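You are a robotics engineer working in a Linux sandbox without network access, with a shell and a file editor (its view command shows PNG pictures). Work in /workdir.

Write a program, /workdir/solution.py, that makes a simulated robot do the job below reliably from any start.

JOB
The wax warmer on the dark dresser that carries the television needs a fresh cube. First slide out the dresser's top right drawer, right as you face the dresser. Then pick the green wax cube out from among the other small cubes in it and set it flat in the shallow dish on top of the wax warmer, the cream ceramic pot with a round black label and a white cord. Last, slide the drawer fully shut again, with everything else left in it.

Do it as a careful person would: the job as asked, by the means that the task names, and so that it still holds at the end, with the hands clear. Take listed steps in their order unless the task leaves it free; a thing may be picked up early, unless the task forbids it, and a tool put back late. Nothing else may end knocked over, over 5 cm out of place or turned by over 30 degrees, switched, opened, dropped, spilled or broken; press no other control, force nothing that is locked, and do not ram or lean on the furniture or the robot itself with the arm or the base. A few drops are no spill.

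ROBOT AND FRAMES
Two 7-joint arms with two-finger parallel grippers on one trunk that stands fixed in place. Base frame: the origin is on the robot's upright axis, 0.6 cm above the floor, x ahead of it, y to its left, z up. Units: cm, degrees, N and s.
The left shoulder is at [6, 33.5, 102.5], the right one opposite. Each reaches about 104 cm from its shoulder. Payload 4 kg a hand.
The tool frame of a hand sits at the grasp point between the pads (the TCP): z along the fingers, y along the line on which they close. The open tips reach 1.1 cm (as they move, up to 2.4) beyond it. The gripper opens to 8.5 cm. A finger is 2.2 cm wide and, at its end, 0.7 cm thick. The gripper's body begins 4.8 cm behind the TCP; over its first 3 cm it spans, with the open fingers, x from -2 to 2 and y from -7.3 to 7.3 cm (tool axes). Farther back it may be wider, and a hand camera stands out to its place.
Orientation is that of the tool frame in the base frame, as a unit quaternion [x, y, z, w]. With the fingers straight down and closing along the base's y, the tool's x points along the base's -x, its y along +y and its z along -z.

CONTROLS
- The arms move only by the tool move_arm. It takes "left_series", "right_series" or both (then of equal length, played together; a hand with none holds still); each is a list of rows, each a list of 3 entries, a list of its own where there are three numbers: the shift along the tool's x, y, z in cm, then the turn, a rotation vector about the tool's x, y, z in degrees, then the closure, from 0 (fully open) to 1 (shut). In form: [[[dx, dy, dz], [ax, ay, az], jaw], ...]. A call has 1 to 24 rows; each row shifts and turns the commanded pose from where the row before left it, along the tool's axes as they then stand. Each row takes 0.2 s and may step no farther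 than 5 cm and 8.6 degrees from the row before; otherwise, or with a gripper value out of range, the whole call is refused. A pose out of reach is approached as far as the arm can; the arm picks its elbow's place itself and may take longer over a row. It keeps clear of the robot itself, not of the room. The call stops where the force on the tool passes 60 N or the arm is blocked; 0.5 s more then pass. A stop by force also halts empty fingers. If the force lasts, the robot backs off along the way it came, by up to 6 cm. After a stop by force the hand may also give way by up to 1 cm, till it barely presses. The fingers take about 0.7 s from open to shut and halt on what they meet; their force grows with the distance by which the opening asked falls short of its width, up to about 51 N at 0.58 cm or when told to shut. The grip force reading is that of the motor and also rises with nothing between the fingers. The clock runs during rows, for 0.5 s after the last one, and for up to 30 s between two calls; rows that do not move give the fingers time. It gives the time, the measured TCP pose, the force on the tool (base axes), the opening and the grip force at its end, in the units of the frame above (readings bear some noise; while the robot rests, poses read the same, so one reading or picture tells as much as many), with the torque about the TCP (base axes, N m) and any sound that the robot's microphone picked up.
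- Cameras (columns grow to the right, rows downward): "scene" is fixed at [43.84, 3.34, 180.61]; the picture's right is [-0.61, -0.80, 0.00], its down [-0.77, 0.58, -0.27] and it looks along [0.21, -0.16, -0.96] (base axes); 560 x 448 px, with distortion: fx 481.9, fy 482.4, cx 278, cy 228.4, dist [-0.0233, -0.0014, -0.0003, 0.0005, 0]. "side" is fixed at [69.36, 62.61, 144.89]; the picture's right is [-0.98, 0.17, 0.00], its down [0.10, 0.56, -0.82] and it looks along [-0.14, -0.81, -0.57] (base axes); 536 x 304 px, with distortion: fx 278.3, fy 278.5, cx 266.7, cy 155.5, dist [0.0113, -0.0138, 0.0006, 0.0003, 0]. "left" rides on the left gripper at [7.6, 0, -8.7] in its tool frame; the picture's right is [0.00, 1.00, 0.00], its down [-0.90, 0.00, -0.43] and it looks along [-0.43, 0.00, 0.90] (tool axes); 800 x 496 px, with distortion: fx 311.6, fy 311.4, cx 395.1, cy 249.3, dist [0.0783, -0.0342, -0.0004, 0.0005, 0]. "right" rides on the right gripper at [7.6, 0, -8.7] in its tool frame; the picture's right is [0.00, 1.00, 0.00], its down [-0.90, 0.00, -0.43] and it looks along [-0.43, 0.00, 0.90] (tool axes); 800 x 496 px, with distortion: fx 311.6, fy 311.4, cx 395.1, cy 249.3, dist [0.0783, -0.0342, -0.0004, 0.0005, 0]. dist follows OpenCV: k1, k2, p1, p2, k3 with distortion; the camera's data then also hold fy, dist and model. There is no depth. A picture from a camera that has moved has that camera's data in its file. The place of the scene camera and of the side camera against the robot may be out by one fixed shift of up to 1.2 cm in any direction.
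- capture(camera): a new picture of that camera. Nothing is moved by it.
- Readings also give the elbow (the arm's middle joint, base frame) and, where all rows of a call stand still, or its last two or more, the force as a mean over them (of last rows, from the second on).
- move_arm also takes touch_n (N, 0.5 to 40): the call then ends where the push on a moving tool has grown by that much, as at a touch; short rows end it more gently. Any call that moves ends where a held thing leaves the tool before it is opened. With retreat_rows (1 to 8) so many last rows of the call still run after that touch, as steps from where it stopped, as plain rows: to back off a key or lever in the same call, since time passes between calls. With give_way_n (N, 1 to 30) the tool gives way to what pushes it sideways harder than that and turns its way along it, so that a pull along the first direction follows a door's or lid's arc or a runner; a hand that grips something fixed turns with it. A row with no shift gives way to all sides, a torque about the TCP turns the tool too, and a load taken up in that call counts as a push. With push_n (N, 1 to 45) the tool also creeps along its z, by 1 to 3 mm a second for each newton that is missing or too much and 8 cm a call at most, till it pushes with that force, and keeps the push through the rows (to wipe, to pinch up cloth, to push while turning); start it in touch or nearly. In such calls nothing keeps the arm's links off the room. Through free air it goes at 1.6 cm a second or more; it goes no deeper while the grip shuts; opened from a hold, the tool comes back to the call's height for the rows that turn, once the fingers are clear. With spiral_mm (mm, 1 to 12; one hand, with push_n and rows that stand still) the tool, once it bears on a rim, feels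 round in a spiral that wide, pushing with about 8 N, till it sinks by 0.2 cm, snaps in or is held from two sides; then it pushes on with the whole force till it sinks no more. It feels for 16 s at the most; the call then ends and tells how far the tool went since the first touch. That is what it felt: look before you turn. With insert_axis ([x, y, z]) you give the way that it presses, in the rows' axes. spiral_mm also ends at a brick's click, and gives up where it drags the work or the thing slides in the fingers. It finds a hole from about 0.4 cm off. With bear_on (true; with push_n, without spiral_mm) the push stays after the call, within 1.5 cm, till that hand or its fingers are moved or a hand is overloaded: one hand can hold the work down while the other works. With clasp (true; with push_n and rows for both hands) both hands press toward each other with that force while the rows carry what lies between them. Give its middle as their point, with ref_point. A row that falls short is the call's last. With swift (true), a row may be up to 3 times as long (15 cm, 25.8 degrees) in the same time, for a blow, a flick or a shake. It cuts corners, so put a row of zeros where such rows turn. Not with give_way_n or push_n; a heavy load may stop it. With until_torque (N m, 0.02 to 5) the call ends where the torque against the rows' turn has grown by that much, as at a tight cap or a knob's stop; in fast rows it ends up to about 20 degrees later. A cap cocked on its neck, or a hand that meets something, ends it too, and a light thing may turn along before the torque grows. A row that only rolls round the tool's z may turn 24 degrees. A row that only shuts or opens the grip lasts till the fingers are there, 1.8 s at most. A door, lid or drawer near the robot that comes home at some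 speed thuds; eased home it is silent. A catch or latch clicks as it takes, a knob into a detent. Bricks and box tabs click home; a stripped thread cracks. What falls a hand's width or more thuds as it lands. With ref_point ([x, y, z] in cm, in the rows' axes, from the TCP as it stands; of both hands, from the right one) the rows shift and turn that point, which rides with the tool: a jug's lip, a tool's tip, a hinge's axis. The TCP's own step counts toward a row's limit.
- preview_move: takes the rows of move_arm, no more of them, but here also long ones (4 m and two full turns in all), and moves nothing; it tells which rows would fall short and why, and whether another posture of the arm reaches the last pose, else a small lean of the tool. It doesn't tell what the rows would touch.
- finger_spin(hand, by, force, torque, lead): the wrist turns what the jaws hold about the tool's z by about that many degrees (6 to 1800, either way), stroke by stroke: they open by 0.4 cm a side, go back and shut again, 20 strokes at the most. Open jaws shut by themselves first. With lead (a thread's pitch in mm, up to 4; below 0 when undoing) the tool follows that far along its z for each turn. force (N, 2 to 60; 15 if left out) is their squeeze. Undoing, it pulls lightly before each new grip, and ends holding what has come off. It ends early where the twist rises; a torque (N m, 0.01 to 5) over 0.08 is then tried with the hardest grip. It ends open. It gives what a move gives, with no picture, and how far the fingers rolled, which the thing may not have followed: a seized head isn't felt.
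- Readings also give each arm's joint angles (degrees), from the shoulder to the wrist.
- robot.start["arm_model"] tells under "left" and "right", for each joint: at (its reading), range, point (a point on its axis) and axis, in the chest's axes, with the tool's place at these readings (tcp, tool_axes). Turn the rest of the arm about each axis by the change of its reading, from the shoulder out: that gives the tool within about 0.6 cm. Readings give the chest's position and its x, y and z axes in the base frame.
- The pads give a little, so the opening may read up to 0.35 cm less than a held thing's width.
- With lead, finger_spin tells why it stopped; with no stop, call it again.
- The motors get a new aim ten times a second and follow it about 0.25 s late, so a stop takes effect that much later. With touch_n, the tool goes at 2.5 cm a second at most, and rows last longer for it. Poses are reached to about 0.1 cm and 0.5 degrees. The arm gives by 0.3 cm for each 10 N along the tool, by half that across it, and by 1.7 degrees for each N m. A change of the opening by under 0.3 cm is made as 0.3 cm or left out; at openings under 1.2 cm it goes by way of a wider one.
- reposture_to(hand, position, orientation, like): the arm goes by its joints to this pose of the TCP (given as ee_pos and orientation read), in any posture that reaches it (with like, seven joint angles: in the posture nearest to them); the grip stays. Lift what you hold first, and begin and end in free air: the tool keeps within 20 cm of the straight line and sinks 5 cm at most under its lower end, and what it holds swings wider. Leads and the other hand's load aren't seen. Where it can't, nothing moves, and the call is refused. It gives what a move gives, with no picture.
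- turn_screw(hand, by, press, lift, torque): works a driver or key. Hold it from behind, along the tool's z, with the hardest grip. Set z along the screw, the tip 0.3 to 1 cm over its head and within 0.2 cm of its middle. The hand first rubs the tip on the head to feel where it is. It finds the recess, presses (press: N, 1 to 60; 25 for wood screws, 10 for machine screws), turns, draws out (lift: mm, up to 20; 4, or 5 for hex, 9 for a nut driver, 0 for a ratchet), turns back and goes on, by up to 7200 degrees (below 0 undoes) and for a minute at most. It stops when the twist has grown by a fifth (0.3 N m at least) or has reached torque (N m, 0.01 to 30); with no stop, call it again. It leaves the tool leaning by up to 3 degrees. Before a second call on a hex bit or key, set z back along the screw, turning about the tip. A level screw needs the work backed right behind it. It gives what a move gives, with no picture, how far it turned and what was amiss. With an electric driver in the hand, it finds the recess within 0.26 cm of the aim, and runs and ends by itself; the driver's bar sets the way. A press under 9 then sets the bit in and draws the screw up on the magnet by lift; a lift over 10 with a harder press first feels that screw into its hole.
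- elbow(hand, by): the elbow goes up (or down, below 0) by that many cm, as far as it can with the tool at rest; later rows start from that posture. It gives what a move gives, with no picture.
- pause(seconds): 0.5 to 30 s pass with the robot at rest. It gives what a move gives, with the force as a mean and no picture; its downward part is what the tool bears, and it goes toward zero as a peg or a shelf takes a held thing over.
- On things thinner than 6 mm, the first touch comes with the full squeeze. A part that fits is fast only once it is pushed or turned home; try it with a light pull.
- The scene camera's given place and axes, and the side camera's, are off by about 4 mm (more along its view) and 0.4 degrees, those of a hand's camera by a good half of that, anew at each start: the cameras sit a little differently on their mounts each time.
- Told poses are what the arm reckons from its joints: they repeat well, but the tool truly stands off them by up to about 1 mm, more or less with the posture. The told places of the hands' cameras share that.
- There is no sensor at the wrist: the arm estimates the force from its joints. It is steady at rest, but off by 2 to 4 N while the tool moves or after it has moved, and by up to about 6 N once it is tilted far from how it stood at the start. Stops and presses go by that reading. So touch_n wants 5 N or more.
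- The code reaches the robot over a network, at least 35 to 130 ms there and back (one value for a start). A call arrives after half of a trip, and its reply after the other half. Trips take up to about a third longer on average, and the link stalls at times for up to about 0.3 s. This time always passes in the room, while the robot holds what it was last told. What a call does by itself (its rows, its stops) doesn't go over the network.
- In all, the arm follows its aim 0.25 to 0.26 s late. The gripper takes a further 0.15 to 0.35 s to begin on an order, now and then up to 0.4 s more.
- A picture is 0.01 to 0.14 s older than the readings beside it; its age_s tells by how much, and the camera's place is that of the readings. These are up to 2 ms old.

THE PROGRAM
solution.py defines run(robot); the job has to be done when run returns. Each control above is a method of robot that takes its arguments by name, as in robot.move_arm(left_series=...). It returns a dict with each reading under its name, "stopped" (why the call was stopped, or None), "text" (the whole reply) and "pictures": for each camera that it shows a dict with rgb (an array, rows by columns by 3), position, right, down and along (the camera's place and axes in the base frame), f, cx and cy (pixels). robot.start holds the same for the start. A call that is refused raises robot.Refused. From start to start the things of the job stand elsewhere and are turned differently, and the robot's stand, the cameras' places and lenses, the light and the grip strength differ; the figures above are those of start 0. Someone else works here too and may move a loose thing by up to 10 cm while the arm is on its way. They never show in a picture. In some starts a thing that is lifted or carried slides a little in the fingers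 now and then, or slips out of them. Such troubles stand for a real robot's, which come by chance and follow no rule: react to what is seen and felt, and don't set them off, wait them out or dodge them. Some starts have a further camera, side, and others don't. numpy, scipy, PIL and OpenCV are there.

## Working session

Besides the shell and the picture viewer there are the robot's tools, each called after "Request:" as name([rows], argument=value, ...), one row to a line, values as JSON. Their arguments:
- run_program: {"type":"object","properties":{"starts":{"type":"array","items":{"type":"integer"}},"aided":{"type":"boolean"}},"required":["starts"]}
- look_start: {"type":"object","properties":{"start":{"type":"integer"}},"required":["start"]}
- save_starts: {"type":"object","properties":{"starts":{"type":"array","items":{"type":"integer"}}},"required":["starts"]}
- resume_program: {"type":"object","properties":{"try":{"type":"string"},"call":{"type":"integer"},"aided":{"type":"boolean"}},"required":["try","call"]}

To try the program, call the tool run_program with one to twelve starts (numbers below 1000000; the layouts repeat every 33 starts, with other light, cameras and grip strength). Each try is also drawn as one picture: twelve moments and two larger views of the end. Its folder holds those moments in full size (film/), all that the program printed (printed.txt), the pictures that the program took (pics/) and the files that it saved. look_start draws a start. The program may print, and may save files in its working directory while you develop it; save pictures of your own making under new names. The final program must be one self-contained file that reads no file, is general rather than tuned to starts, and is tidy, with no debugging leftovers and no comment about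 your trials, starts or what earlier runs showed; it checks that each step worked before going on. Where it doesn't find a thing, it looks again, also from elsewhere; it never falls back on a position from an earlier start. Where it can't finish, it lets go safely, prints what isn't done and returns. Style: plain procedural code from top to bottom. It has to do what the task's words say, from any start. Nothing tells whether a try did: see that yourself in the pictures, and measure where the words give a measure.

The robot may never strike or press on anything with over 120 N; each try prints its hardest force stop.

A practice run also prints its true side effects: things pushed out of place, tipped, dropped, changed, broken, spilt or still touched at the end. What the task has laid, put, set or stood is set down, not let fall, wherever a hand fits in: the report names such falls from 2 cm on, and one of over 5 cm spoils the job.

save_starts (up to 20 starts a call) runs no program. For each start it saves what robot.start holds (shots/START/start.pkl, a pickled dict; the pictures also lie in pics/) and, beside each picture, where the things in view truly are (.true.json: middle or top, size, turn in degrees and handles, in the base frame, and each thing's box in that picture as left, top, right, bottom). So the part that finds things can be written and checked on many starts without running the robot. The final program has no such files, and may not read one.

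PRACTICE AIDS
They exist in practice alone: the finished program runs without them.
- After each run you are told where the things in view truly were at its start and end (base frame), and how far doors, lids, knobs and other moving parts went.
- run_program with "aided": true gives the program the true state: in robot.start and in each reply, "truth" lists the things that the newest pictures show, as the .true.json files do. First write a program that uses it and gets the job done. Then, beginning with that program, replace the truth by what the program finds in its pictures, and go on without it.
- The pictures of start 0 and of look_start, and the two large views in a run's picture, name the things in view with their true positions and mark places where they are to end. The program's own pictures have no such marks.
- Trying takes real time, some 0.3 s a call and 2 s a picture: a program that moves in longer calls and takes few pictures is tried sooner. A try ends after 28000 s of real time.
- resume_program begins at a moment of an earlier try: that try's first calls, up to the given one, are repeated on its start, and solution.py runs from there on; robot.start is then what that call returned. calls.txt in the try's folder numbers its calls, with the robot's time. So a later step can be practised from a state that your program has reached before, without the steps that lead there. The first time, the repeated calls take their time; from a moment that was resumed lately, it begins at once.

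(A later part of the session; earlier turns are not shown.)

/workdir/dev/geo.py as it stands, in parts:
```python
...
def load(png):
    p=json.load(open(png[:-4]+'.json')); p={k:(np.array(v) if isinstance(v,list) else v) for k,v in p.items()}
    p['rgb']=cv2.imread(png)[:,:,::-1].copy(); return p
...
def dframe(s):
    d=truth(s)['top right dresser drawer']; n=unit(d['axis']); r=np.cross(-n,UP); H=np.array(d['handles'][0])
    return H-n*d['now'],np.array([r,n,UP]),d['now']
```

View /workdir/dev/m1.png

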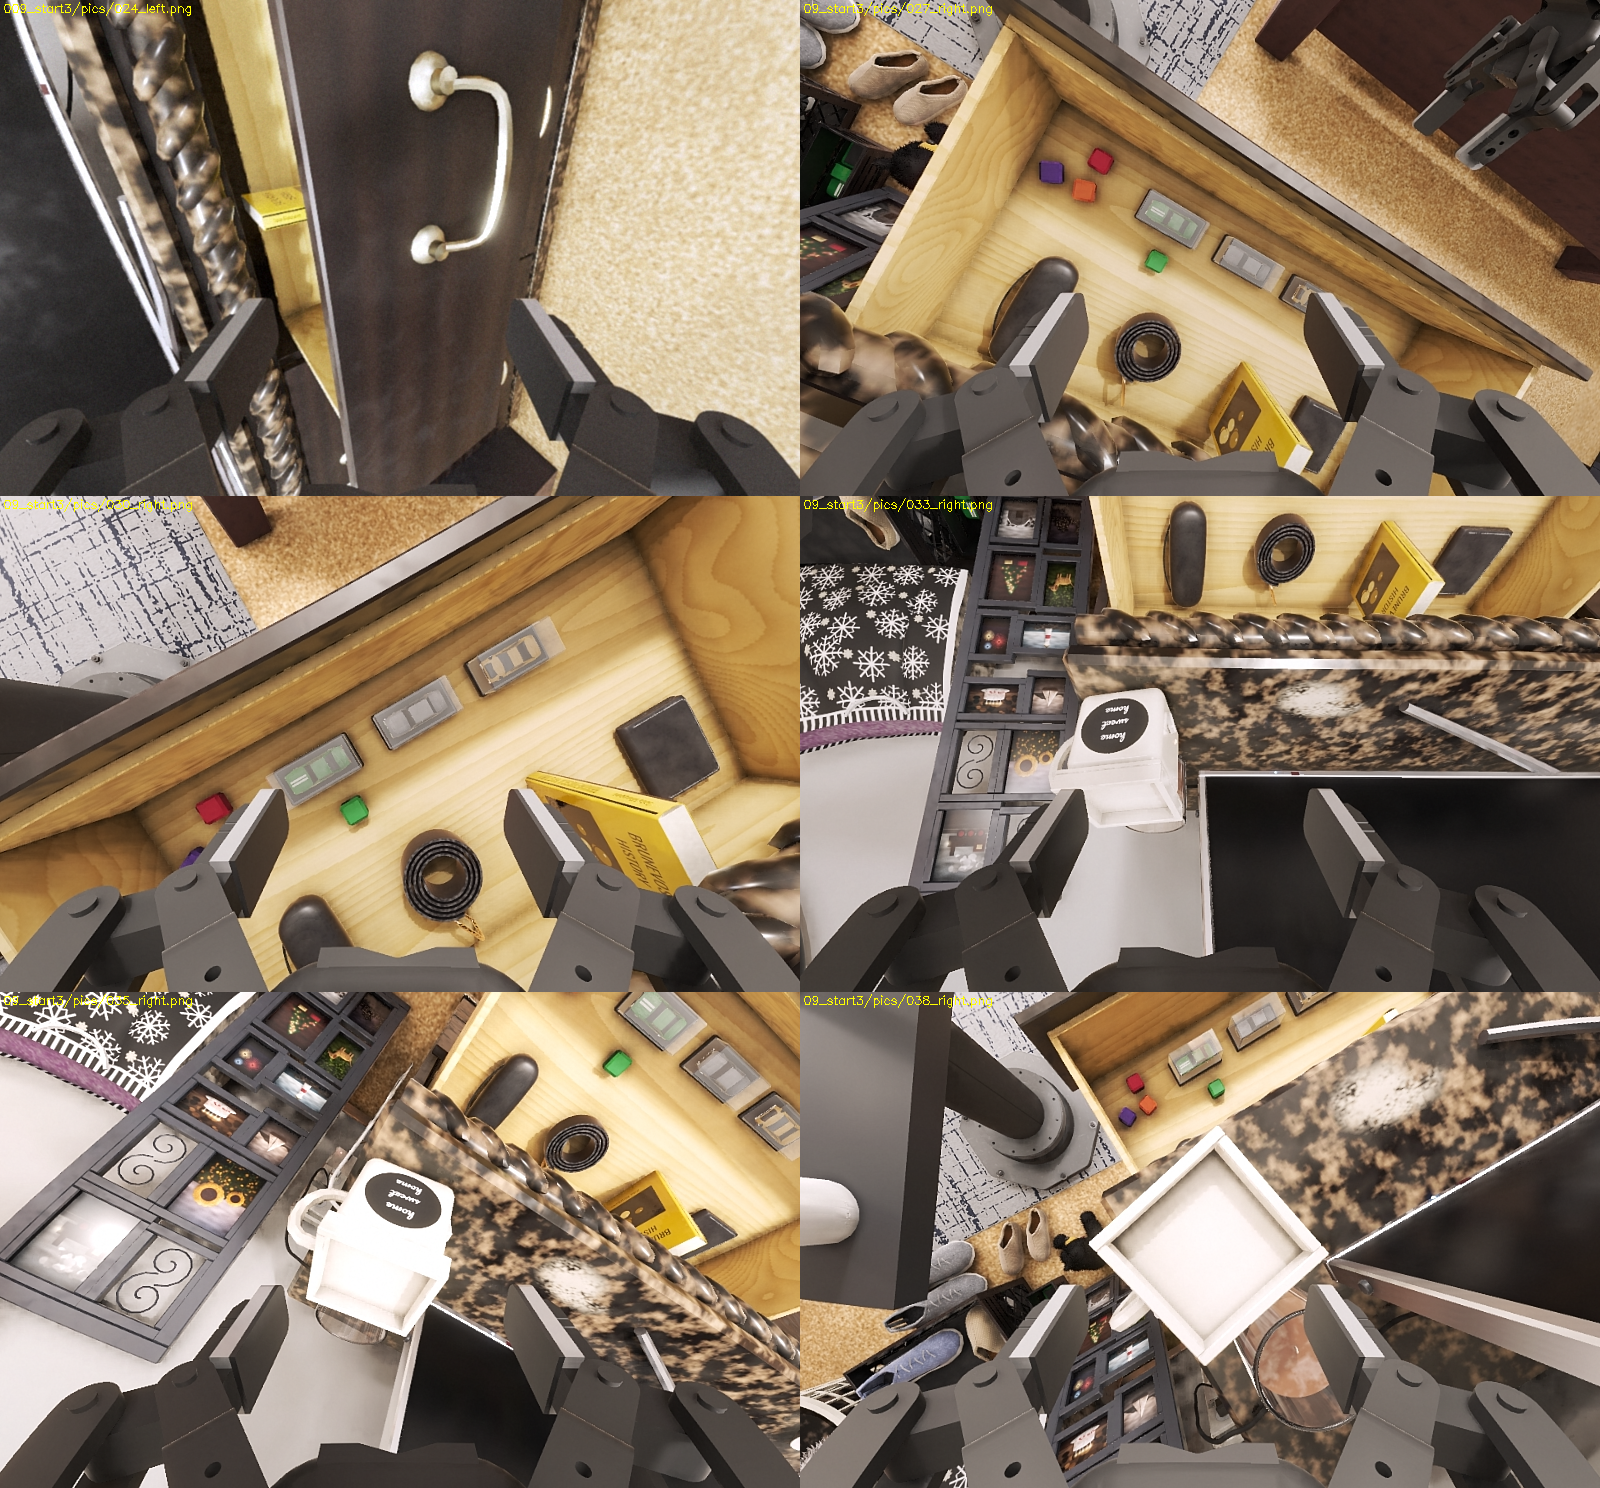

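View /workdir/dev/m2.png

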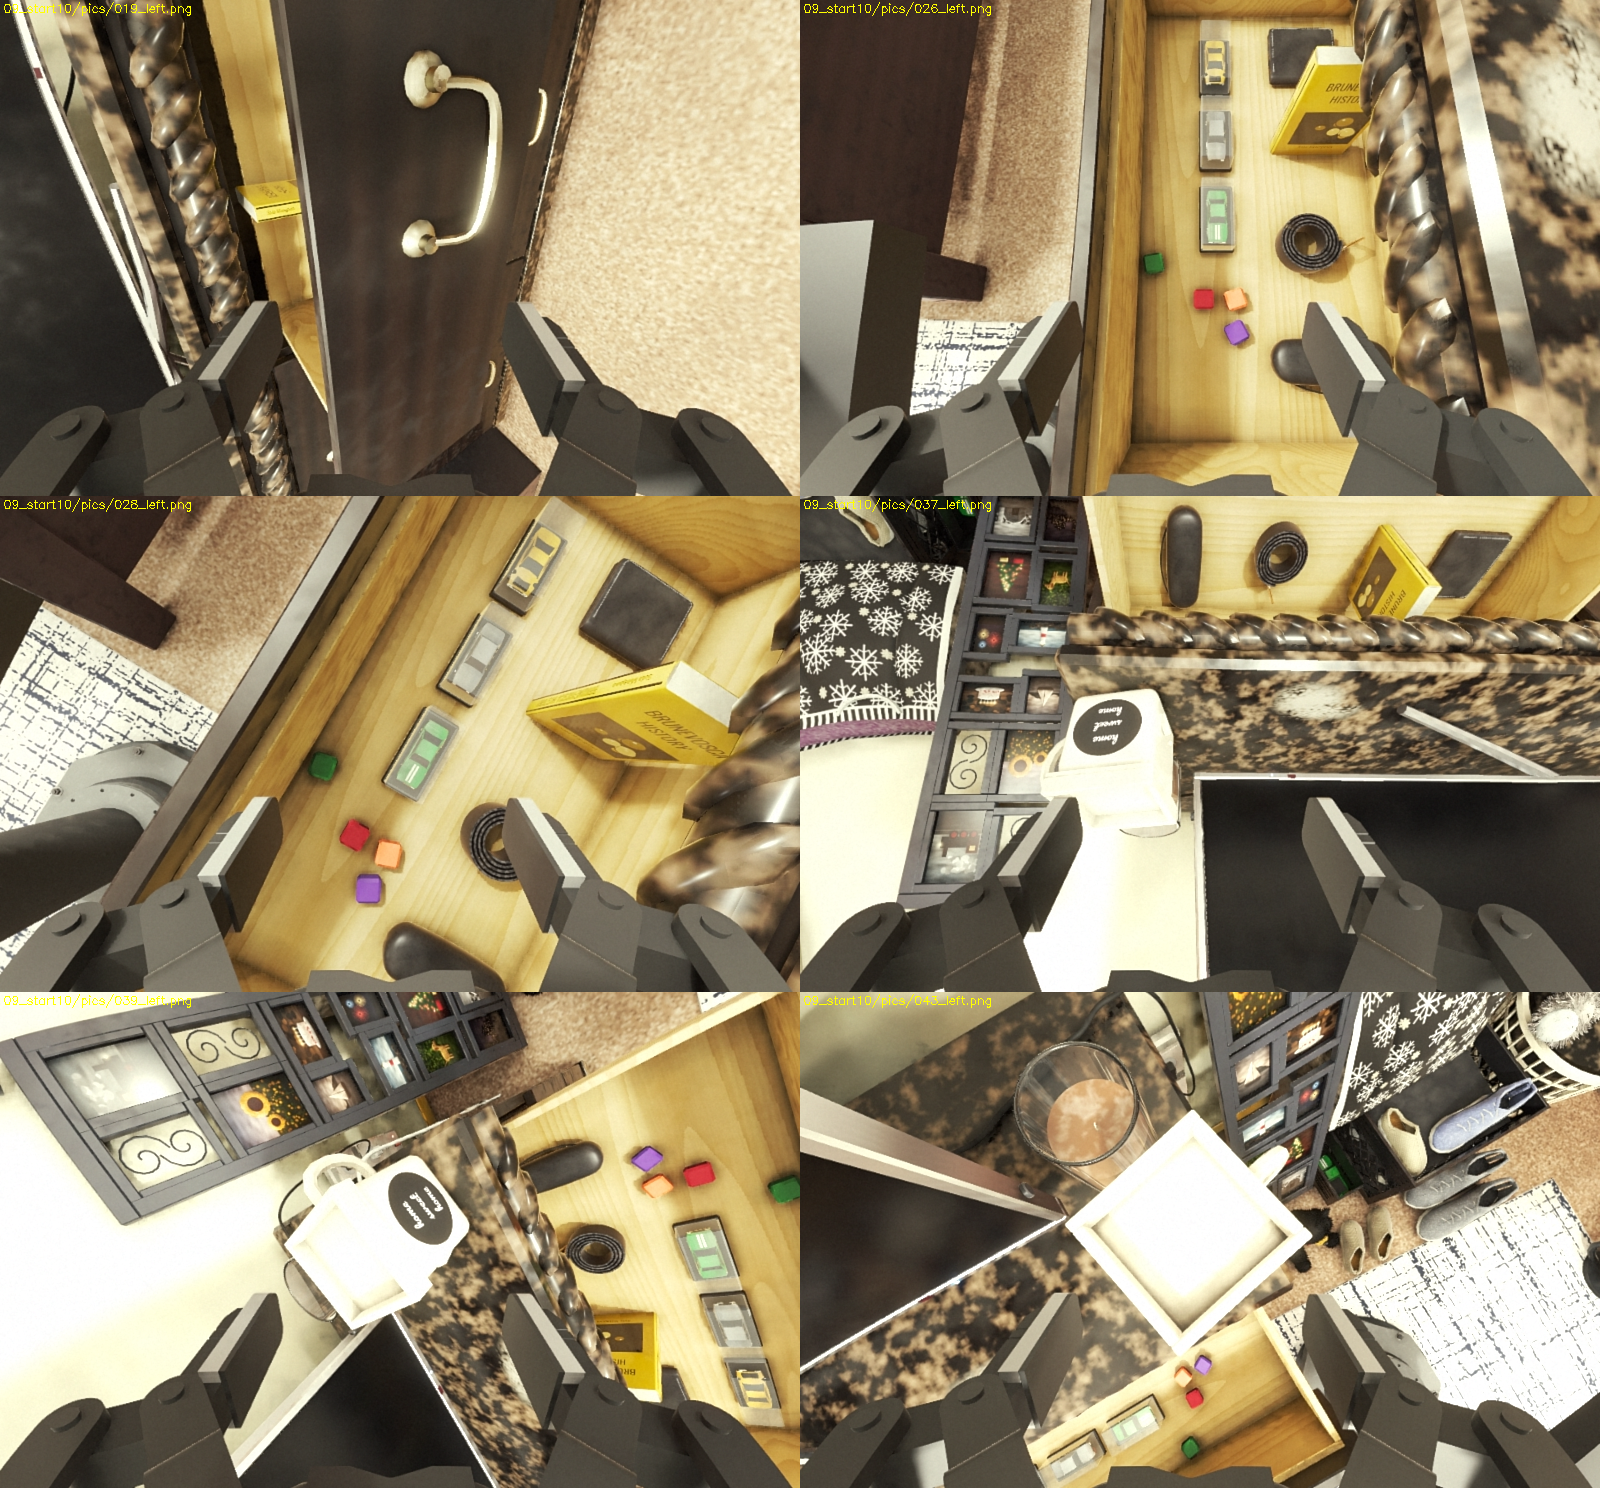

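```bash
cd /workdir/dev; cat > t12.py <<'E'
from geo import *
import sys
for run in ['009_start10','009_start3']:
    s=int(run.split('start')[1]); H0,F,now=dframe(s)
    S=pickle.load(open(f'../runs/{run}/shots.pkl','rb'))
    print(run,now)
    T={}
    for sh in S:
        for t in sh['truth'] or []: T[t['name']]=t
    for n,t in T.items():
        k='middle' if 'middle' in t else 'top'
        print('  ',n,k,F@(np.array(t[k])-H0) if k in t else None,{a:b for a,b in t.items() if a not in('name',k,'box','boxes')})
E
python t12.py; cat ../runs/009_start10/calls.txt | tail -5
```

```text
009_start10 0.0
   top right dresser drawer top None {'centre': [50.5, 51.9, 65.4], 'handles': [[33.9, 53.3, 66.0]], 'moves': 'slides', 'axis': [-1.0, 0.09, 0.0], 'now': 27.46, 'shut_open': [0.0, 28.9]}
   wax warmer dish top [ 30.72 -11.2   34.5 ] {'size': [9.6, 9.6], 'yaw': -83.0}
   wax warmer top None {'centre': [70.0, 16.9, 95.4], 'size': [16.3, 11.4, 13.9], 'yaw': -83.0, 'tilt': 0, 'foot_top_z': [88.4, 102.3]}
   wax warmer switch top None {'centre': [67.0, 24.7, 92.4], 'handles': [[67.0, 25.3, 93.1]], 'moves': 'turns', 'axis': [0.99, 0.12, 0.0], 'pivot': [67.1, 24.5, 92.4], 'now': -12.0, 'shut_open': [-12.0, 12.0]}
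   television power button top None {'centre': [79.5, 27.5, 99.5], 'handles': [[79.5, 27.3, 99.5]], 'moves': 'slides', 'axis': [0.09, 1.0, 0.0], 'now': -0.0, 'shut_open': [0.0, 0.2]}
   jar candle top None {'centre': [82.9, 20.8, 94.0], 'size': [9.6, 9.6, 11.1], 'yaw': -95.0, 'tilt': 0, 'foot_top_z': [88.4, 99.6]}
   middle right dresser drawer top None {'centre': [77.7, 49.6, 41.4], 'handles': [[61.3, 51.0, 42.1]], 'moves': 'slides', 'axis': [-1.0, 0.09, 0.0], 'now': 0.0, 'shut_open': [0.0, 28.9]}
   paperback top None {'centre': [66.2, 59.3, 67.8], 'size': [2.2, 11.2, 17.8], 'yaw': -95.0, 'tilt': 0, 'foot_top_z': [58.9, 76.7]}
   wax cube top None {'centre': [41.0, 42.5, 59.8], 'size': [2.7, 2.7, 1.7], 'yaw': -174.0, 'tilt': 0, 'foot_top_z': [59.0, 60.7]}
   cased model car top None {'centre': [53.0, 74.5, 61.2], 'size': [10.4, 5.1, 4.6], 'yaw': -95.0, 'tilt': 0, 'foot_top_z': [58.9, 63.5]}
   glasses case top None {'centre': [63.4, 27.4, 61.0], 'size': [15.1, 6.0, 4.0], 'yaw': -5.0, 'tilt': 0, 'foot_top_z': [58.9, 63.0]}
   rolled belt top None {'centre': [64.8, 43.4, 60.8], 'size': [11.9, 8.2, 3.8], 'yaw': -5.0, 'tilt': 1, 'foot_top_z': [58.8, 62.8]}
   television cord top None {'centre': [96.6, 18.2, 79.2], 'corners': [[105.6, 3.6, 54.3], [87.0, 53.1, 101.9], [86.7, 53.2, 102.5], [100.9, 0.1, 55.6]], 'top_z': 102.5}
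009_start3 0.0
   top right dresser drawer top None {'centre': [68.9, 8.4, 66.7], 'handles': [[58.6, 21.4, 67.3]], 'moves': 'slides', 'axis': [-0.62, 0.78, 0.0], 'now': 27.93, 'shut_open': [0.0, 28.9]}
   wax warmer dish top [ 30.83 -11.14  34.6 ] {'size': [9.6, 9.6], 'yaw': -130.0}
   wax warmer top None {'centre': [57.1, -30.2, 96.7], 'size': [16.3, 11.4, 13.9], 'yaw': -130.0, 'tilt': 0, 'foot_top_z': [89.8, 103.7]}
   wax warmer switch top None {'centre': [60.8, -22.6, 93.7], 'handles': [[61.2, -22.2, 94.4]], 'moves': 'turns', 'axis': [0.77, -0.64, 0.0], 'pivot': [60.6, -22.8, 93.8], 'now': -12.0, 'shut_open': [-12.0, 12.0]}
   television power button top None {'centre': [71.3, -29.8, 100.8], 'handles': [[71.2, -29.9, 100.8]], 'moves': 'slides', 'axis': [0.78, 0.62, 0.0], 'now': -0.0, 'shut_open': [0.0, 0.2]}
   trinket dish top None {'centre': [115.4, 21.8, 90.7], 'size': [7.7, 7.7, 1.8], 'yaw': -142.0, 'tilt': 0, 'foot_top_z': [89.8, 91.6]}
   jar candle top None {'centre': [68.8, -36.9, 95.2], 'size': [9.9, 9.9, 10.8], 'yaw': -142.0, 'tilt': 0, 'foot_top_z': [89.8, 100.6]}
   middle right dresser drawer top None {'centre': [86.2, -13.4, 42.7], 'handles': [[75.9, -0.4, 43.4]], 'moves': 'slides', 'axis': [-0.62, 0.78, 0.0], 'now': 0.0, 'shut_open': [0.0, 28.9]}
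   paperback top None {'centre': [85.0, 2.1, 69.2], 'size': [2.2, 11.2, 17.8], 'yaw': -142.0, 'tilt': 0, 'foot_top_z': [60.3, 78.1]}
   wax cube top None {'centre': [44.1, -8.7, 61.2], 'size': [2.7, 2.7, 1.9], 'yaw': -115.0, 'tilt': 0, 'foot_top_z': [60.3, 62.2]}
   cased model car top None {'centre': [55.5, 3.5, 62.5], 'size': [9.6, 4.7, 4.3], 'yaw': -142.0, 'tilt': 0, 'foot_top_z': [60.3, 64.6]}
   rolled belt top None {'centre': [72.5, -7.9, 62.2], 'size': [13.4, 9.2, 4.0], 'yaw': -52.0, 'tilt': 1, 'foot_top_z': [60.2, 64.3]}
   glasses case top None {'centre': [60.0, -17.8, 62.3], 'size': [15.6, 6.2, 4.1], 'yaw': -52.0, 'tilt': 0, 'foot_top_z': [60.3, 64.4]}
   wallet top None {'centre': [97.6, 12.1, 61.2], 'size': [10.7, 8.8, 1.8], 'yaw': -52.0, 'tilt': 0, 'foot_top_z': [60.3, 62.1]}
   television cord top None {'centre': [73.9, -46.7, 80.4], 'corners': [[71.9, -65.2, 55.7], [95.1, -17.7, 103.2], [95.0, -17.4, 103.8], [64.8, -61.4, 62.2]], 'top_z': 103.8}
29 64.0 s reposture_to
30 64.1 s capture
31 67.0 s reposture_to
32 69.7 s reposture_to
33 69.8 s capture
```

```bash
cd /workdir/dev; cat > t12.py <<'E'
from geo import *
import sys
for run in sys.argv[1:]:
    s=int(run.split('start')[1])%33; H0,F,now=dframe(s)
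    S=pickle.load(open(f'../runs/{run}/shots.pkl','rb'))
    print(run,now)
    for sh in S[3:]:
        d=[t for t in sh['truth'] if t['name']=='top right dresser drawer']
        out=d[0]['now'] if d else np.nan
        print('  ',sh['time'],out,[ (F@(np.array(t['centre'])-H0)-[0,out,0]).round(1).tolist()+[t['yaw']] for t in sh['truth'] if t['name']=='wax cube'])
E
python t12.py 009_start10 009_start3; python - <<'E'
import pickle
S=pickle.load(open('/workdir/runs/009_start10/shots.pkl','rb'))
print([t for t in S[4]['truth'] if t['name']=='wax cube'])
E
```

```text
009_start10 0.0
   27.4 27.46 []
   40.1 27.46 [[10.3, -8.0, -6.2, -174.0], [15.4, -15.3, -6.2, -95.0], [19.9, -19.8, -6.2, -68.0], [15.3, -19.8, -6.2, -77.0]]
   42.0 27.46 [[10.3, -8.0, -6.2, -174.0], [15.4, -15.3, -6.2, -95.0], [15.3, -19.8, -6.2, -77.0], [19.9, -19.8, -6.2, -68.0]]
   60.4 27.46 []
   64.0 27.46 [[10.3, -8.0, -6.2, -174.0]]
   69.7 27.46 [[10.3, -8.0, -6.2, -174.0]]
009_start3 0.0
   38.8 27.93 []
   43.8 27.93 [[12.5, -18.4, -6.1, 39.0], [25.6, -14.6, -6.1, -124.0], [25.6, -10.1, -6.1, -142.0], [30.1, -14.6, -6.1, -115.0]]
   47.4 27.93 [[12.5, -18.4, -6.1, 39.0], [25.6, -10.1, -6.1, -142.0], [30.1, -14.6, -6.1, -115.0]]
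   51.0 27.93 []
   53.9 27.93 [[12.5, -18.4, -6.1, 39.0], [25.6, -14.6, -6.1, -124.0]]
   57.0 27.93 [[12.5, -18.4, -6.1, 39.0], [25.6, -10.1, -6.1, -142.0], [25.6, -14.6, -6.1, -124.0], [30.1, -14.6, -6.1, -115.0]]
[{'name': 'wax cube', 'centre': [41.0, 42.5, 59.8], 'size': [2.7, 2.7, 1.7], 'yaw': -174.0, 'tilt': 0, 'foot_top_z': [59.0, 60.7]}, {'name': 'wax cube', 'centre': [47.8, 36.8, 59.8], 'size': [2.7, 2.7, 1.7], 'yaw': -95.0, 'tilt': 0, 'foot_top_z': [59.0, 60.7]}, {'name': 'wax cube', 'centre': [51.9, 31.9, 59.8], 'size': [2.7, 2.7, 1.7], 'yaw': -68.0, 'tilt': 0, 'foot_top_z': [59.0, 60.7]}, {'name': 'wax cube', 'centre': [52.3, 36.4, 59.8], 'size': [2.7, 2.7, 1.7], 'yaw': -77.0, 'tilt': 0, 'foot_top_z': [59.0, 60.7]}]
```

Request:
run_program(starts=[2,4,5,6,7,8,9,11,12,13], aided=true)

```text
start 2: the program ran to its end; ended at 69 s after 30 calls; force stops 0; side effects: none; picture: runs/010_start2/film.png
truly, at the start (base frame, cm): top right dresser drawer middle [85.7, -8.3, 66.7], slid to 2.82 (shut 0.0, open 28.9); wax cube middle [72.3, -24.9, 61.1], turned -17.0 degrees; wax warmer dish top [60.8, -26.5, 101.8], turned -127.0 degrees; wax warmer middle [59.3, -28.4, 96.7], turned -127.0 degrees; wax warmer switch middle [62.6, -20.7, 93.7], turned to -12.0 degrees (shut -12.0, open 12.0); television power button middle [73.4, -27.4, 100.8], slid to -0.0 (shut 0.0, open 0.2); jar candle middle [71.2, -34.6, 95.1], turned -139.0 degrees
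truly, at the end (base frame, cm): top right dresser drawer middle [69.0, 10.9, 66.7], slid to 28.26 (shut 0.0, open 28.9); wax cube middle [55.6, -5.7, 61.1], turned -17.0 degrees; wax warmer dish top [60.8, -26.5, 101.8], turned -127.0 degrees; wax warmer middle [59.3, -28.4, 96.7], turned -127.0 degrees; wax warmer switch middle [62.6, -20.7, 93.7], turned to -12.0 degrees (shut -12.0, open 12.0); television power button middle [73.4, -27.4, 100.8], slid to -0.0 (shut 0.0, open 0.2); cased model car middle [69.8, 17.6, 62.4], turned -139.0 degrees; jar candle middle [71.2, -34.6, 95.1], turned -139.0 degrees; cased model car middle [60.0, 9.0, 62.4], turned -139.0 degrees; cased model car middle [79.6, 26.1, 62.4], turned -139.0 degrees; wax cube middle [49.6, 2.6, 61.1], turned -139.0 degrees; wax cube middle [52.6, -0.7, 61.1], turned -121.0 degrees; wax cube middle [49.2, -3.7, 61.1], turned -112.0 degrees; paperback middle [85.4, 5.3, 69.1], turned -139.0 degrees; rolled belt middle [73.4, -5.2, 62.0], turned -49.0 degrees; television cord middle [78.3, -44.9, 80.3]
truly, parts that move: top right dresser drawer slides from 0 (shut) to 289 (open) mm: 28.2 at the start, 28.2 to 282.6 on the way, 282.6 at the end; wax warmer switch turns from -12 (shut) to 12 (open) degrees: -12 at the start, -12 to -12 on the way, -12 at the end; television power button slides from 0 (shut) to 2 (open) mm: -0 at the start, -0 to -0 on the way, -0 at the end; middle right dresser drawer slides from 0 (shut) to 289 (open) mm: 0 at the start, 0 to 0 on the way, 0 at the end
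FRONT [-0.09  0.5   0.66] 0.02 -0.02
   route 2 4 9.0
FRONT [-0.02  0.57  0.35] -0.27 -0.02
   route 2 2 3.8
   route 2 1 3.0
   route 2 1 2.7
   route 2 1 8.5
   route 2 3 4.6

start 4: the program ran to its end; ended at 66 s after 30 calls; force stops 0; side effects: none; picture: runs/010_start4/film.png
truly, at the start (base frame, cm): top right dresser drawer middle [87.1, 4.3, 66.1], slid to 2.67 (shut 0.0, open 28.9); wax cube middle [70.7, -17.3, 60.6], turned -51.0 degrees; wax warmer dish top [64.5, -16.8, 101.3], turned -120.0 degrees; wax warmer middle [63.3, -19.0, 96.1], turned -120.0 degrees; wax warmer switch middle [65.6, -10.9, 93.1], turned to -12.0 degrees (shut -12.0, open 12.0)
truly, at the end (base frame, cm): top right dresser drawer middle [68.3, 20.9, 66.1], slid to 27.7 (shut 0.0, open 28.9); wax cube middle [52.0, -0.6, 60.6], turned -51.0 degrees; wax warmer dish top [64.5, -16.8, 101.3], turned -120.0 degrees; wax warmer middle [63.3, -19.0, 96.1], turned -120.0 degrees; wax warmer switch middle [65.6, -10.9, 93.1], turned to -12.0 degrees (shut -12.0, open 12.0); television power button middle [77.2, -16.1, 100.2], slid to -0.0 (shut 0.0, open 0.2); jar candle middle [75.9, -23.6, 95.0], turned -132.0 degrees; cased model car middle [65.1, 19.4, 62.2], turned -132.0 degrees; cased model car middle [73.8, 29.1, 62.2], turned -132.0 degrees; wax cube middle [55.7, 11.8, 60.6], turned -132.0 degrees; cased model car middle [82.4, 38.9, 62.2], turned -132.0 degrees; wax cube middle [59.0, 8.8, 60.6], turned -114.0 degrees; wax cube middle [56.0, 5.4, 60.6], turned -105.0 degrees; paperback middle [85.4, 17.5, 68.6], turned -132.0 degrees; rolled belt middle [74.8, 5.5, 61.4], turned -42.0 degrees; television cord middle [84.8, -33.2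, 79.8]
truly, parts that move: top right dresser drawer slides from 0 (shut) to 289 (open) mm: 26.7 at the start, 26.2 to 277.7 on the way, 277 at the end; wax warmer switch turns from -12 (shut) to 12 (open) degrees: -12 at the start, -12 to -12 on the way, -12 at the end; middle right dresser drawer slides from 0 (shut) to 289 (open) mm: 0 at the start, 0 to 0 on the way, 0 at the end; television power button slides from 0 (shut) to 2 (open) mm: -0 at the start, -0 to -0 on the way, -0 at the end
FRONT [0.93 0.72 1.12] -0.43 -0.01
   route 3 5 4.6
FRONT [0.45 0.71 0.85] -0.42 0.22
   route 2 1 3.7
   route 2 1 3.4
   route 2 1 4.8
   route 2 1 7.9
   route 2 3 4.8

start 5: the program ran to its end; ended at 50 s after 26 calls; force stops 0; side effects: none; picture: runs/010_start5/film.png
truly, at the start (base frame, cm): top right dresser drawer middle [95.6, -4.2, 66.2], slid to 0.0 (shut 0.0, open 28.9); wax warmer dish top [70.6, -22.8, 101.4], turned -121.0 degrees; wax warmer middle [69.3, -24.9, 96.2], turned -121.0 degrees; wax warmer switch middle [71.8, -17.0, 93.2], turned to -12.0 degrees (shut -12.0, open 12.0)
truly, at the end (base frame, cm): top right dresser drawer middle [75.4, 14.8, 66.2], slid to 27.77 (shut 0.0, open 28.9); wax cube middle [63.1, -4.0, 60.7], turned -128.0 degrees; wax warmer dish top [70.6, -22.8, 101.4], turned -121.0 degrees; wax warmer middle [69.3, -24.9, 96.2], turned -121.0 degrees; wax warmer switch middle [71.8, -17.0, 93.2], turned to -12.0 degrees (shut -12.0, open 12.0); television power button middle [83.3, -22.5, 100.3], slid to -0.0 (shut 0.0, open 0.2); jar candle middle [81.8, -29.9, 94.9], turned -133.0 degrees; cased model car middle [71.3, 17.1, 62.3], turned -133.0 degrees; cased model car middle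 [80.2, 26.6, 62.3], turned -133.0 degrees; cased model car middle [62.4, 7.6, 62.3], turned -133.0 degrees; wax cube middle [52.8, 0.2, 60.7], turned -133.0 degrees; paperback middle [92.3, 10.9, 68.7], turned -133.0 degrees; wax cube middle [56.0, -2.8, 60.7], turned -115.0 degrees; rolled belt middle [81.4, -0.7, 61.7], turned -43.0 degrees; television cord middle [91.6, -40.3, 80.2]; wax cube middle [53.0, -6.1, 60.7], turned -106.0 degrees
truly, parts that move: top right dresser drawer slides from 0 (shut) to 289 (open) mm: 0 at the start, 0 to 277.7 on the way, 277.7 at the end; wax warmer switch turns from -12 (shut) to 12 (open) degrees: -12 at the start, -12 to -12 on the way, -12 at the end; middle right dresser drawer slides from 0 (shut) to 289 (open) mm: 0 at the start, 0 to 0 on the way, 0 at the end; television power button slides from 0 (shut) to 2 (open) mm: -0 at the start, -0 to -0 on the way, -0 at the end
FRONT [0.28 0.4  0.71] -0.63 -0.02
   route 2 2 10.2
FRONT [-0.22 -0.1   0.3 ] -0.51 -0.14
   route 2 1 3.7
   route 2 1 3.5
   route 2 1 4.8
   route 2 1 7.9
   route 2 2 3.3

start 6: the program ran to its end; ended at 64 s after 29 calls; force stops 0; side effects: none; picture: runs/010_start6/film.png
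truly, at the start (base frame, cm): top right dresser drawer middle [86.9, -4.0, 66.0], slid to 0.0 (shut 0.0, open 28.9); wax warmer dish top [62.1, -23.0, 101.2], turned -120.0 degrees; wax warmer middle [60.9, -25.2, 96.0], turned -120.0 degrees; wax warmer switch middle [63.3, -17.1, 93.0], turned to -12.0 degrees (shut -12.0, open 12.0)
truly, at the end (base frame, cm): top right dresser drawer middle [66.5, 14.6, 66.0], slid to 27.62 (shut 0.0, open 28.9); wax cube middle [60.6, -1.9, 60.6], turned -47.0 degrees; wax warmer dish top [62.1, -23.0, 101.2], turned -120.0 degrees; wax warmer middle [60.9, -25.2, 96.0], turned -120.0 degrees; wax warmer switch middle [63.3, -17.1, 93.0], turned to -12.0 degrees (shut -12.0, open 12.0); television power button middle [74.8, -22.5, 100.1], slid to -0.0 (shut 0.0, open 0.2); jar candle middle [73.4, -29.9, 94.5], turned -132.0 degrees; cased model car middle [64.0, 18.6, 61.9], turned -132.0 degrees; cased model car middle [72.7, 28.2, 61.9], turned -132.0 degrees; cased model car middle [55.2, 8.9, 61.9], turned -132.0 degrees; wax cube middle [45.7, 1.4, 60.6], turned -132.0 degrees; wax cube middle [49.0, -1.6, 60.6], turned -114.0 degrees; paperback middle [83.5, 11.0, 68.5], turned -132.0 degrees; wax cube middle [46.0, -4.9, 60.6], turned -105.0 degrees; rolled belt middle [72.7, -0.9, 61.3], turned -42.0 degrees; television cord middle [81.8, -39.5, 79.7]
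truly, parts that move: top right dresser drawer slides from 0 (shut) to 289 (open) mm: 0 at the start, 0 to 276.2 on the way, 276.2 at the end; wax warmer switch turns from -12 (shut) to 12 (open) degrees: -12 at the start, -12 to -12 on the way, -12 at the end; television power button slides from 0 (shut) to 2 (open) mm: -0 at the start, -0 to -0 on the way, -0 at the end; middle right dresser drawer slides from 0 (shut) to 289 (open) mm: 0 at the start, 0 to 0 on the way, 0 at the end
FRONT [0.37 0.72 1.41] -0.33 0.09
   route 2 4 5.5
FRONT [-0.02  0.62  0.59] -0.34 -0.13
   route 2 1 3.8
   route 2 1 3.0
   route 2 1 2.7
   route 2 1 8.5
   route 2 3 4.6

start 7: the program ran to its end; ended at 68 s after 31 calls; force stops 0; side effects: none; picture: runs/010_start7/film.png
truly, at the start (base frame, cm): top right dresser drawer middle [85.2, -11.5, 65.0], slid to 3.54 (shut 0.0, open 28.9); wax warmer dish top [60.4, -29.7, 100.1], turned -128.0 degrees; wax warmer middle [58.9, -31.7, 95.0], turned -128.0 degrees; wax warmer switch middle [62.3, -24.1, 92.0], turned to -12.0 degrees (shut -12.0, open 12.0); television power button middle [73.0, -30.9, 99.1], slid to -0.0 (shut 0.0, open 0.2); jar candle middle [70.6, -38.1, 93.7], turned -140.0 degrees
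truly, at the end (base frame, cm): top right dresser drawer middle [69.7, 7.1, 65.0], slid to 27.77 (shut 0.0, open 28.9); wax cube middle [51.2, -3.8, 59.5], turned -43.0 degrees; wax warmer dish top [60.4, -29.7, 100.1], turned -128.0 degrees; wax warmer middle [58.9, -31.7, 95.0], turned -128.0 degrees; wax warmer switch middle [62.3, -24.1, 92.0], turned to -12.0 degrees (shut -12.0, open 12.0); television power button middle [73.0, -30.9, 99.1], slid to -0.0 (shut 0.0, open 0.2); jar candle middle [70.6, -38.1, 93.7], turned -140.0 degrees; cased model car middle [67.9, 4.1, 60.8], turned -140.0 degrees; cased model car middle [77.9, 12.5, 60.8], turned -140.0 degrees; wax cube middle [57.4, -2.0, 59.5], turned -140.0 degrees; cased model car middle [87.9, 20.8, 60.8], turned -140.0 degrees; wax cube middle [60.3, -5.5, 59.5], turned -122.0 degrees; wax cube middle [56.9, -8.3, 59.5], turned -113.0 degrees; paperback middle [86.1, 1.2, 67.4], turned -140.0 degrees; rolled belt middle [73.8, -9.1, 60.4], turned -50.0 degrees; television cord middle [79.0, -49.5, 78.9]
truly, parts that move: top right dresser drawer slides from 0 (shut) to 289 (open) mm: 35.4 at the start, 35.4 to 277.7 on the way, 277.7 at the end; wax warmer switch turns from -12 (shut) to 12 (open) degrees: -12 at the start, -12 to -12 on the way, -12 at the end; television power button slides from 0 (shut) to 2 (open) mm: -0 at the start, -0 to -0 on the way, -0 at the end; middle right dresser drawer slides from 0 (shut) to 289 (open) mm: 0 at the start, 0 to 0 on the way, 0 at the end
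FRONT [0.25 0.28 1.38] 0.08 0.30
   route 2 5 10.5
FRONT [-0.01  0.37  0.52] 0.33 0.09
   route 3 2 3.8
   route 2 1 3.0
   route 2 1 2.6
   route 2 1 8.5
   route 2 3 4.6

start 8: the program ran to its end; ended at 62 s after 29 calls; force stops 0; side effects: none; picture: runs/010_start8/film.png
truly, at the start (base frame, cm): top right dresser drawer middle [92.1, 4.0, 65.0], slid to 2.56 (shut 0.0, open 28.9); wax warmer dish top [70.8, -18.4, 100.1], turned -116.0 degrees; wax warmer middle [69.7, -20.6, 95.0], turned -116.0 degrees; wax warmer switch middle [71.5, -12.4, 92.0], turned to -12.0 degrees (shut -12.0, open 12.0); jar candle middle [82.5, -24.5, 93.6], turned -128.0 degrees
truly, at the end (base frame, cm): top right dresser drawer middle [72.2, 19.6, 65.0], slid to 27.9 (shut 0.0, open 28.9); wax cube middle [59.1, -2.3, 59.5], turned 176.0 degrees; wax warmer dish top [70.8, -18.4, 100.1], turned -116.0 degrees; wax warmer middle [69.7, -20.6, 95.0], turned -116.0 degrees; wax warmer switch middle [71.5, -12.4, 92.0], turned to -12.0 degrees (shut -12.0, open 12.0); television power button middle [83.4, -16.9, 99.1], slid to -0.0 (shut 0.0, open 0.2); jar candle middle [82.5, -24.5, 93.6], turned -128.0 degrees; cased model car middle [67.9, 21.4, 61.0], turned -128.0 degrees; cased model car middle [75.9, 31.7, 61.0], turned -128.0 degrees; cased model car middle [59.9, 11.2, 61.0], turned -128.0 degrees; wax cube middle [50.9, 3.0, 59.5], turned -128.0 degrees; paperback middle [89.4, 17.2, 67.4], turned -128.0 degrees; wax cube middle [54.4, 0.3, 59.5], turned -110.0 degrees; rolled belt middle [79.5, 4.6, 60.5], turned -38.0 degrees; television cord middle [93.1, -33.9, 78.9]; wax cube middle [51.6, -3.3, 59.5], turned -101.0 degrees
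truly, parts that move: top right dresser drawer slides from 0 (shut) to 289 (open) mm: 25.6 at the start, 25.6 to 279 on the way, 279 at the end; wax warmer switch turns from -12 (shut) to 12 (open) degrees: -12 at the start, -12 to -12 on the way, -12 at the end; middle right dresser drawer slides from 0 (shut) to 289 (open) mm: 0 at the start, 0 to 0 on the way, 0 at the end; television power button slides from 0 (shut) to 2 (open) mm: -0 at the start, -0 to -0 on the way, -0 at the end
FRONT [ 0.36  0.13 -0.02] -0.24 -0.11
   route 2 5 5.0
FRONT [0.43 0.41 0.33] -0.36 -0.09
   route 2 1 3.7
   route 2 1 3.4
   route 2 1 4.9
   route 2 1 7.9
   route 2 2 3.3

start 9: the program ran to its end; ended at 59 s after 28 calls; force stops 0; side effects: none; picture: runs/010_start9/film.png
truly, at the start (base frame, cm): top right dresser drawer middle [89.6, 0.1, 66.3], slid to 0.0 (shut 0.0, open 28.9); wax warmer dish top [65.9, -20.2, 101.4], turned -117.0 degrees; wax warmer middle [64.8, -22.4, 96.3], turned -117.0 degrees; wax warmer switch middle [66.7, -14.3, 93.3], turned to -12.0 degrees (shut -12.0, open 12.0); jar candle middle [77.5, -26.5, 94.8], turned -129.0 degrees
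truly, at the end (base frame, cm): top right dresser drawer middle [67.8, 17.9, 66.3], slid to 28.15 (shut 0.0, open 28.9); wax cube middle [59.1, 2.8, 60.7], turned 74.0 degrees; wax warmer dish top [65.9, -20.2, 101.4], turned -117.0 degrees; wax warmer middle [64.8, -22.4, 96.3], turned -117.0 degrees; wax warmer switch middle [66.7, -14.3, 93.3], turned to -12.0 degrees (shut -12.0, open 12.0); television power button middle [78.6, -19.0, 100.4], slid to -0.0 (shut 0.0, open 0.2); cased model car middle [68.4, 25.7, 62.3], turned -129.0 degrees; jar candle middle [77.5, -26.5, 94.8], turned -129.0 degrees; cased model car middle [60.1, 15.6, 62.3], turned -129.0 degrees; cased model car middle [76.6, 35.8, 62.3], turned -129.0 degrees; wax cube middle [51.0, 7.6, 60.7], turned -129.0 degrees; wax cube middle [54.5, 4.7, 60.7], turned -111.0 degrees; wax cube middle [51.6, 1.3, 60.7], turned -102.0 degrees; paperback middle [85.0, 15.2, 68.7], turned -129.0 degrees; rolled belt middle [74.9, 2.8, 61.6], turned -39.0 degrees; television cord middle [88.0, -36.1, 80.2]
truly, parts that move: top right dresser drawer slides from 0 (shut) to 289 (open) mm: 0 at the start, 0 to 281.5 on the way, 281.5 at the end; wax warmer switch turns from -12 (shut) to 12 (open) degrees: -12 at the start, -12 to -12 on the way, -12 at the end; middle right dresser drawer slides from 0 (shut) to 289 (open) mm: 0 at the start, 0 to 0 on the way, 0 at the end; television power button slides from 0 (shut) to 2 (open) mm: -0 at the start, -0 to -0 on the way, -0 at the end
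FRONT [0.45 0.55 0.79] -0.17 0.20
   route 2 4 6.8
FRONT [0.15 0.46 0.34] -0.17 -0.08
   route 2 1 3.7
   route 2 1 3.6
   route 2 1 4.9
   route 2 1 7.9
   route 2 2 3.3

start 11: the program ran to its end; ended at 62 s after 29 calls; force stops 0; side effects: none; picture: runs/010_start11/film.png
truly, at the start (base frame, cm): top right dresser drawer middle [86.2, -5.6, 66.7], slid to 4.01 (shut 0.0, open 28.9); wax warmer dish top [63.2, -26.1, 101.9], turned -124.0 degrees; wax warmer middle [61.9, -28.2, 96.7], turned -124.0 degrees; wax warmer switch middle [64.7, -20.3, 93.7], turned to -12.0 degrees (shut -12.0, open 12.0)
truly, at the end (base frame, cm): top right dresser drawer middle [69.7, 11.2, 66.7], slid to 27.66 (shut 0.0, open 28.9); wax cube middle [59.7, -1.7, 61.2], turned -20.0 degrees; wax warmer dish top [63.2, -26.1, 101.9], turned -124.0 degrees; wax warmer middle [61.9, -28.2, 96.7], turned -124.0 degrees; wax warmer switch middle [64.7, -20.3, 93.7], turned to -12.0 degrees (shut -12.0, open 12.0); television power button middle [75.9, -26.3, 100.8], slid to -0.0 (shut 0.0, open 0.2); cased model car middle [67.4, 15.3, 62.6], turned -136.0 degrees; jar candle middle [74.1, -33.6, 95.2], turned -136.0 degrees; cased model car middle [76.7, 24.4, 62.6], turned -136.0 degrees; cased model car middle [58.1, 6.2, 62.6], turned -136.0 degrees; wax cube middle [48.2, -0.7, 61.2], turned -136.0 degrees; wax cube middle [51.3, -4.0, 61.2], turned -118.0 degrees; paperback middle [86.4, 6.7, 69.2], turned -136.0 degrees; wax cube middle [48.1, -7.1, 61.2], turned -109.0 degrees; rolled belt middle [75.0, -4.6, 62.0], turned -46.0 degrees; television cord middle [82.9, -44.5, 80.5]
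truly, parts that move: top right dresser drawer slides from 0 (shut) to 289 (open) mm: 40.1 at the start, 40.1 to 276.6 on the way, 276.6 at the end; wax warmer switch turns from -12 (shut) to 12 (open) degrees: -12 at the start, -12 to -12 on the way, -12 at the end; middle right dresser drawer slides from 0 (shut) to 289 (open) mm: 0 at the start, 0 to 0 on the way, 0 at the end; television power button slides from 0 (shut) to 2 (open) mm: -0 at the start, -0 to -0 on the way, -0 at the end
FRONT [0.42 0.2  0.32] 0.23 0.11
   route 2 4 9.9
FRONT [0.44 0.4  0.44] -0.22 0.04
   route 2 1 3.7
   route 2 1 3.0
   route 2 1 2.7
   route 2 1 8.5
   route 2 3 4.6

start 12: the program ran to its end; ended at 60 s after 29 calls; force stops 0; side effects: none; picture: runs/010_start12/film.png
truly, at the start (base frame, cm): top right dresser drawer middle [95.1, -1.0, 65.2], slid to 0.0 (shut 0.0, open 28.9); wax warmer dish top [71.1, -21.0, 100.3], turned -118.0 degrees; wax warmer middle [69.9, -23.2, 95.2], turned -118.0 degrees
truly, at the end (base frame, cm): top right dresser drawer middle [73.5, 17.2, 65.2], slid to 28.33 (shut 0.0, open 28.9); wax cube middle [70.4, 4.7, 59.6], turned 83.0 degrees; wax warmer dish top [71.1, -21.0, 100.3], turned -118.0 degrees; wax warmer middle [69.9, -23.2, 95.2], turned -118.0 degrees; wax warmer switch middle [72.0, -15.1, 92.2], turned to -12.0 degrees (shut -12.0, open 12.0); television power button middle [83.7, -20.0, 99.3], slid to -0.0 (shut 0.0, open 0.2); cased model car middle [71.5, 21.9, 61.0], turned -130.0 degrees; jar candle middle [82.6, -27.5, 94.1], turned -130.0 degrees; cased model car middle [79.9, 31.9, 61.0], turned -130.0 degrees; cased model car middle [63.2, 12.0, 61.0], turned -130.0 degrees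; wax cube middle [53.9, 4.1, 59.6], turned -130.0 degrees; wax cube middle [57.3, 1.2, 59.6], turned -112.0 degrees; paperback middle [90.6, 14.2, 67.6], turned -130.0 degrees; wax cube middle [54.4, -2.2, 59.6], turned -103.0 degrees; rolled belt middle [80.3, 2.0, 60.5], turned -40.0 degrees; television cord middle [92.9, -37.3, 79.1]
truly, parts that move: top right dresser drawer slides from 0 (shut) to 289 (open) mm: 0 at the start, 0 to 283.4 on the way, 283.3 at the end; wax warmer switch turns from -12 (shut) to 12 (open) degrees: -12 at the start, -12 to -12 on the way, -12 at the end; middle right dresser drawer slides from 0 (shut) to 289 (open) mm: 0 at the start, 0 to 0 on the way, 0 at the end; television power button slides from 0 (shut) to 2 (open) mm: -0 at the start, -0 to -0 on the way, -0 at the end
FRONT [0.43 0.71 0.82] 0.34 0.06
   route 2 5 7.4
FRONT [0.1  0.38 0.27] 0.42 -0.13
   route 2 1 3.7
   route 2 1 3.4
   route 2 1 4.9
   route 2 1 7.9
   route 2 2 3.3

start 13: the program ran to its end; ended at 65 s after 30 calls; force stops 0; side effects: none; picture: runs/010_start13/film.png
truly, at the start (base frame, cm): top right dresser drawer middle [88.2, -10.4, 66.7], slid to 0.0 (shut 0.0, open 28.9); wax warmer dish top [61.6, -26.9, 101.9], turned -126.0 degrees; wax warmer middle [60.2, -28.9, 96.7], turned -126.0 degrees; wax warmer switch middle [63.3, -21.1, 93.7], turned to -12.0 degrees (shut -12.0, open 12.0)
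truly, at the end (base frame, cm): top right dresser drawer middle [69.6, 10.3, 66.7], slid to 27.8 (shut 0.0, open 28.9); wax cube middle [62.6, 1.5, 61.2], turned -8.0 degrees; wax warmer dish top [61.6, -26.9, 101.9], turned -126.0 degrees; wax warmer middle [60.2, -28.9, 96.7], turned -126.0 degrees; wax warmer switch middle [63.3, -21.1, 93.7], turned to -12.0 degrees (shut -12.0, open 12.0); television power button middle [74.3, -27.6, 100.9], slid to -0.0 (shut 0.0, open 0.2); cased model car middle [69.7, 16.5, 62.5], turned -138.0 degrees; jar candle middle [72.2, -34.9, 95.2], turned -138.0 degrees; cased model car middle [60.1, 7.8, 62.5], turned -138.0 degrees; cased model car middle [79.4, 25.1, 62.5], turned -138.0 degrees; wax cube middle [49.8, 1.2, 61.2], turned -138.0 degrees; wax cube middle [52.8, -2.1, 61.2], turned -120.0 degrees; paperback middle [86.1, 5.0, 69.2], turned -138.0 degrees; wax cube middle [49.5, -5.1, 61.2], turned -111.0 degrees; rolled belt middle [74.3, -5.8, 62.1], turned -48.0 degrees; television cord middle [80.1, -45.6, 80.5]
truly, parts that move: top right dresser drawer slides from 0 (shut) to 289 (open) mm: 0 at the start, 0 to 278 on the way, 278 at the end; wax warmer switch turns from -12 (shut) to 12 (open) degrees: -12 at the start, -12 to -12 on the way, -12 at the end; television power button slides from 0 (shut) to 2 (open) mm: -0 at the start, -0 to -0 on the way, -0 at the end; middle right dresser drawer slides from 0 (shut) to 289 (open) mm: 0 at the start, 0 to 0 on the way, 0 at the end
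FRONT [0.14 0.21 0.66] -0.42 0.05
   route 2 5 8.7
FRONT [-0.33  0.45  0.21] -0.33 -0.10
   route 2 1 3.8
   route 2 1 3.0
   route 2 1 2.7
   route 2 1 8.5
   route 2 3 4.6
```

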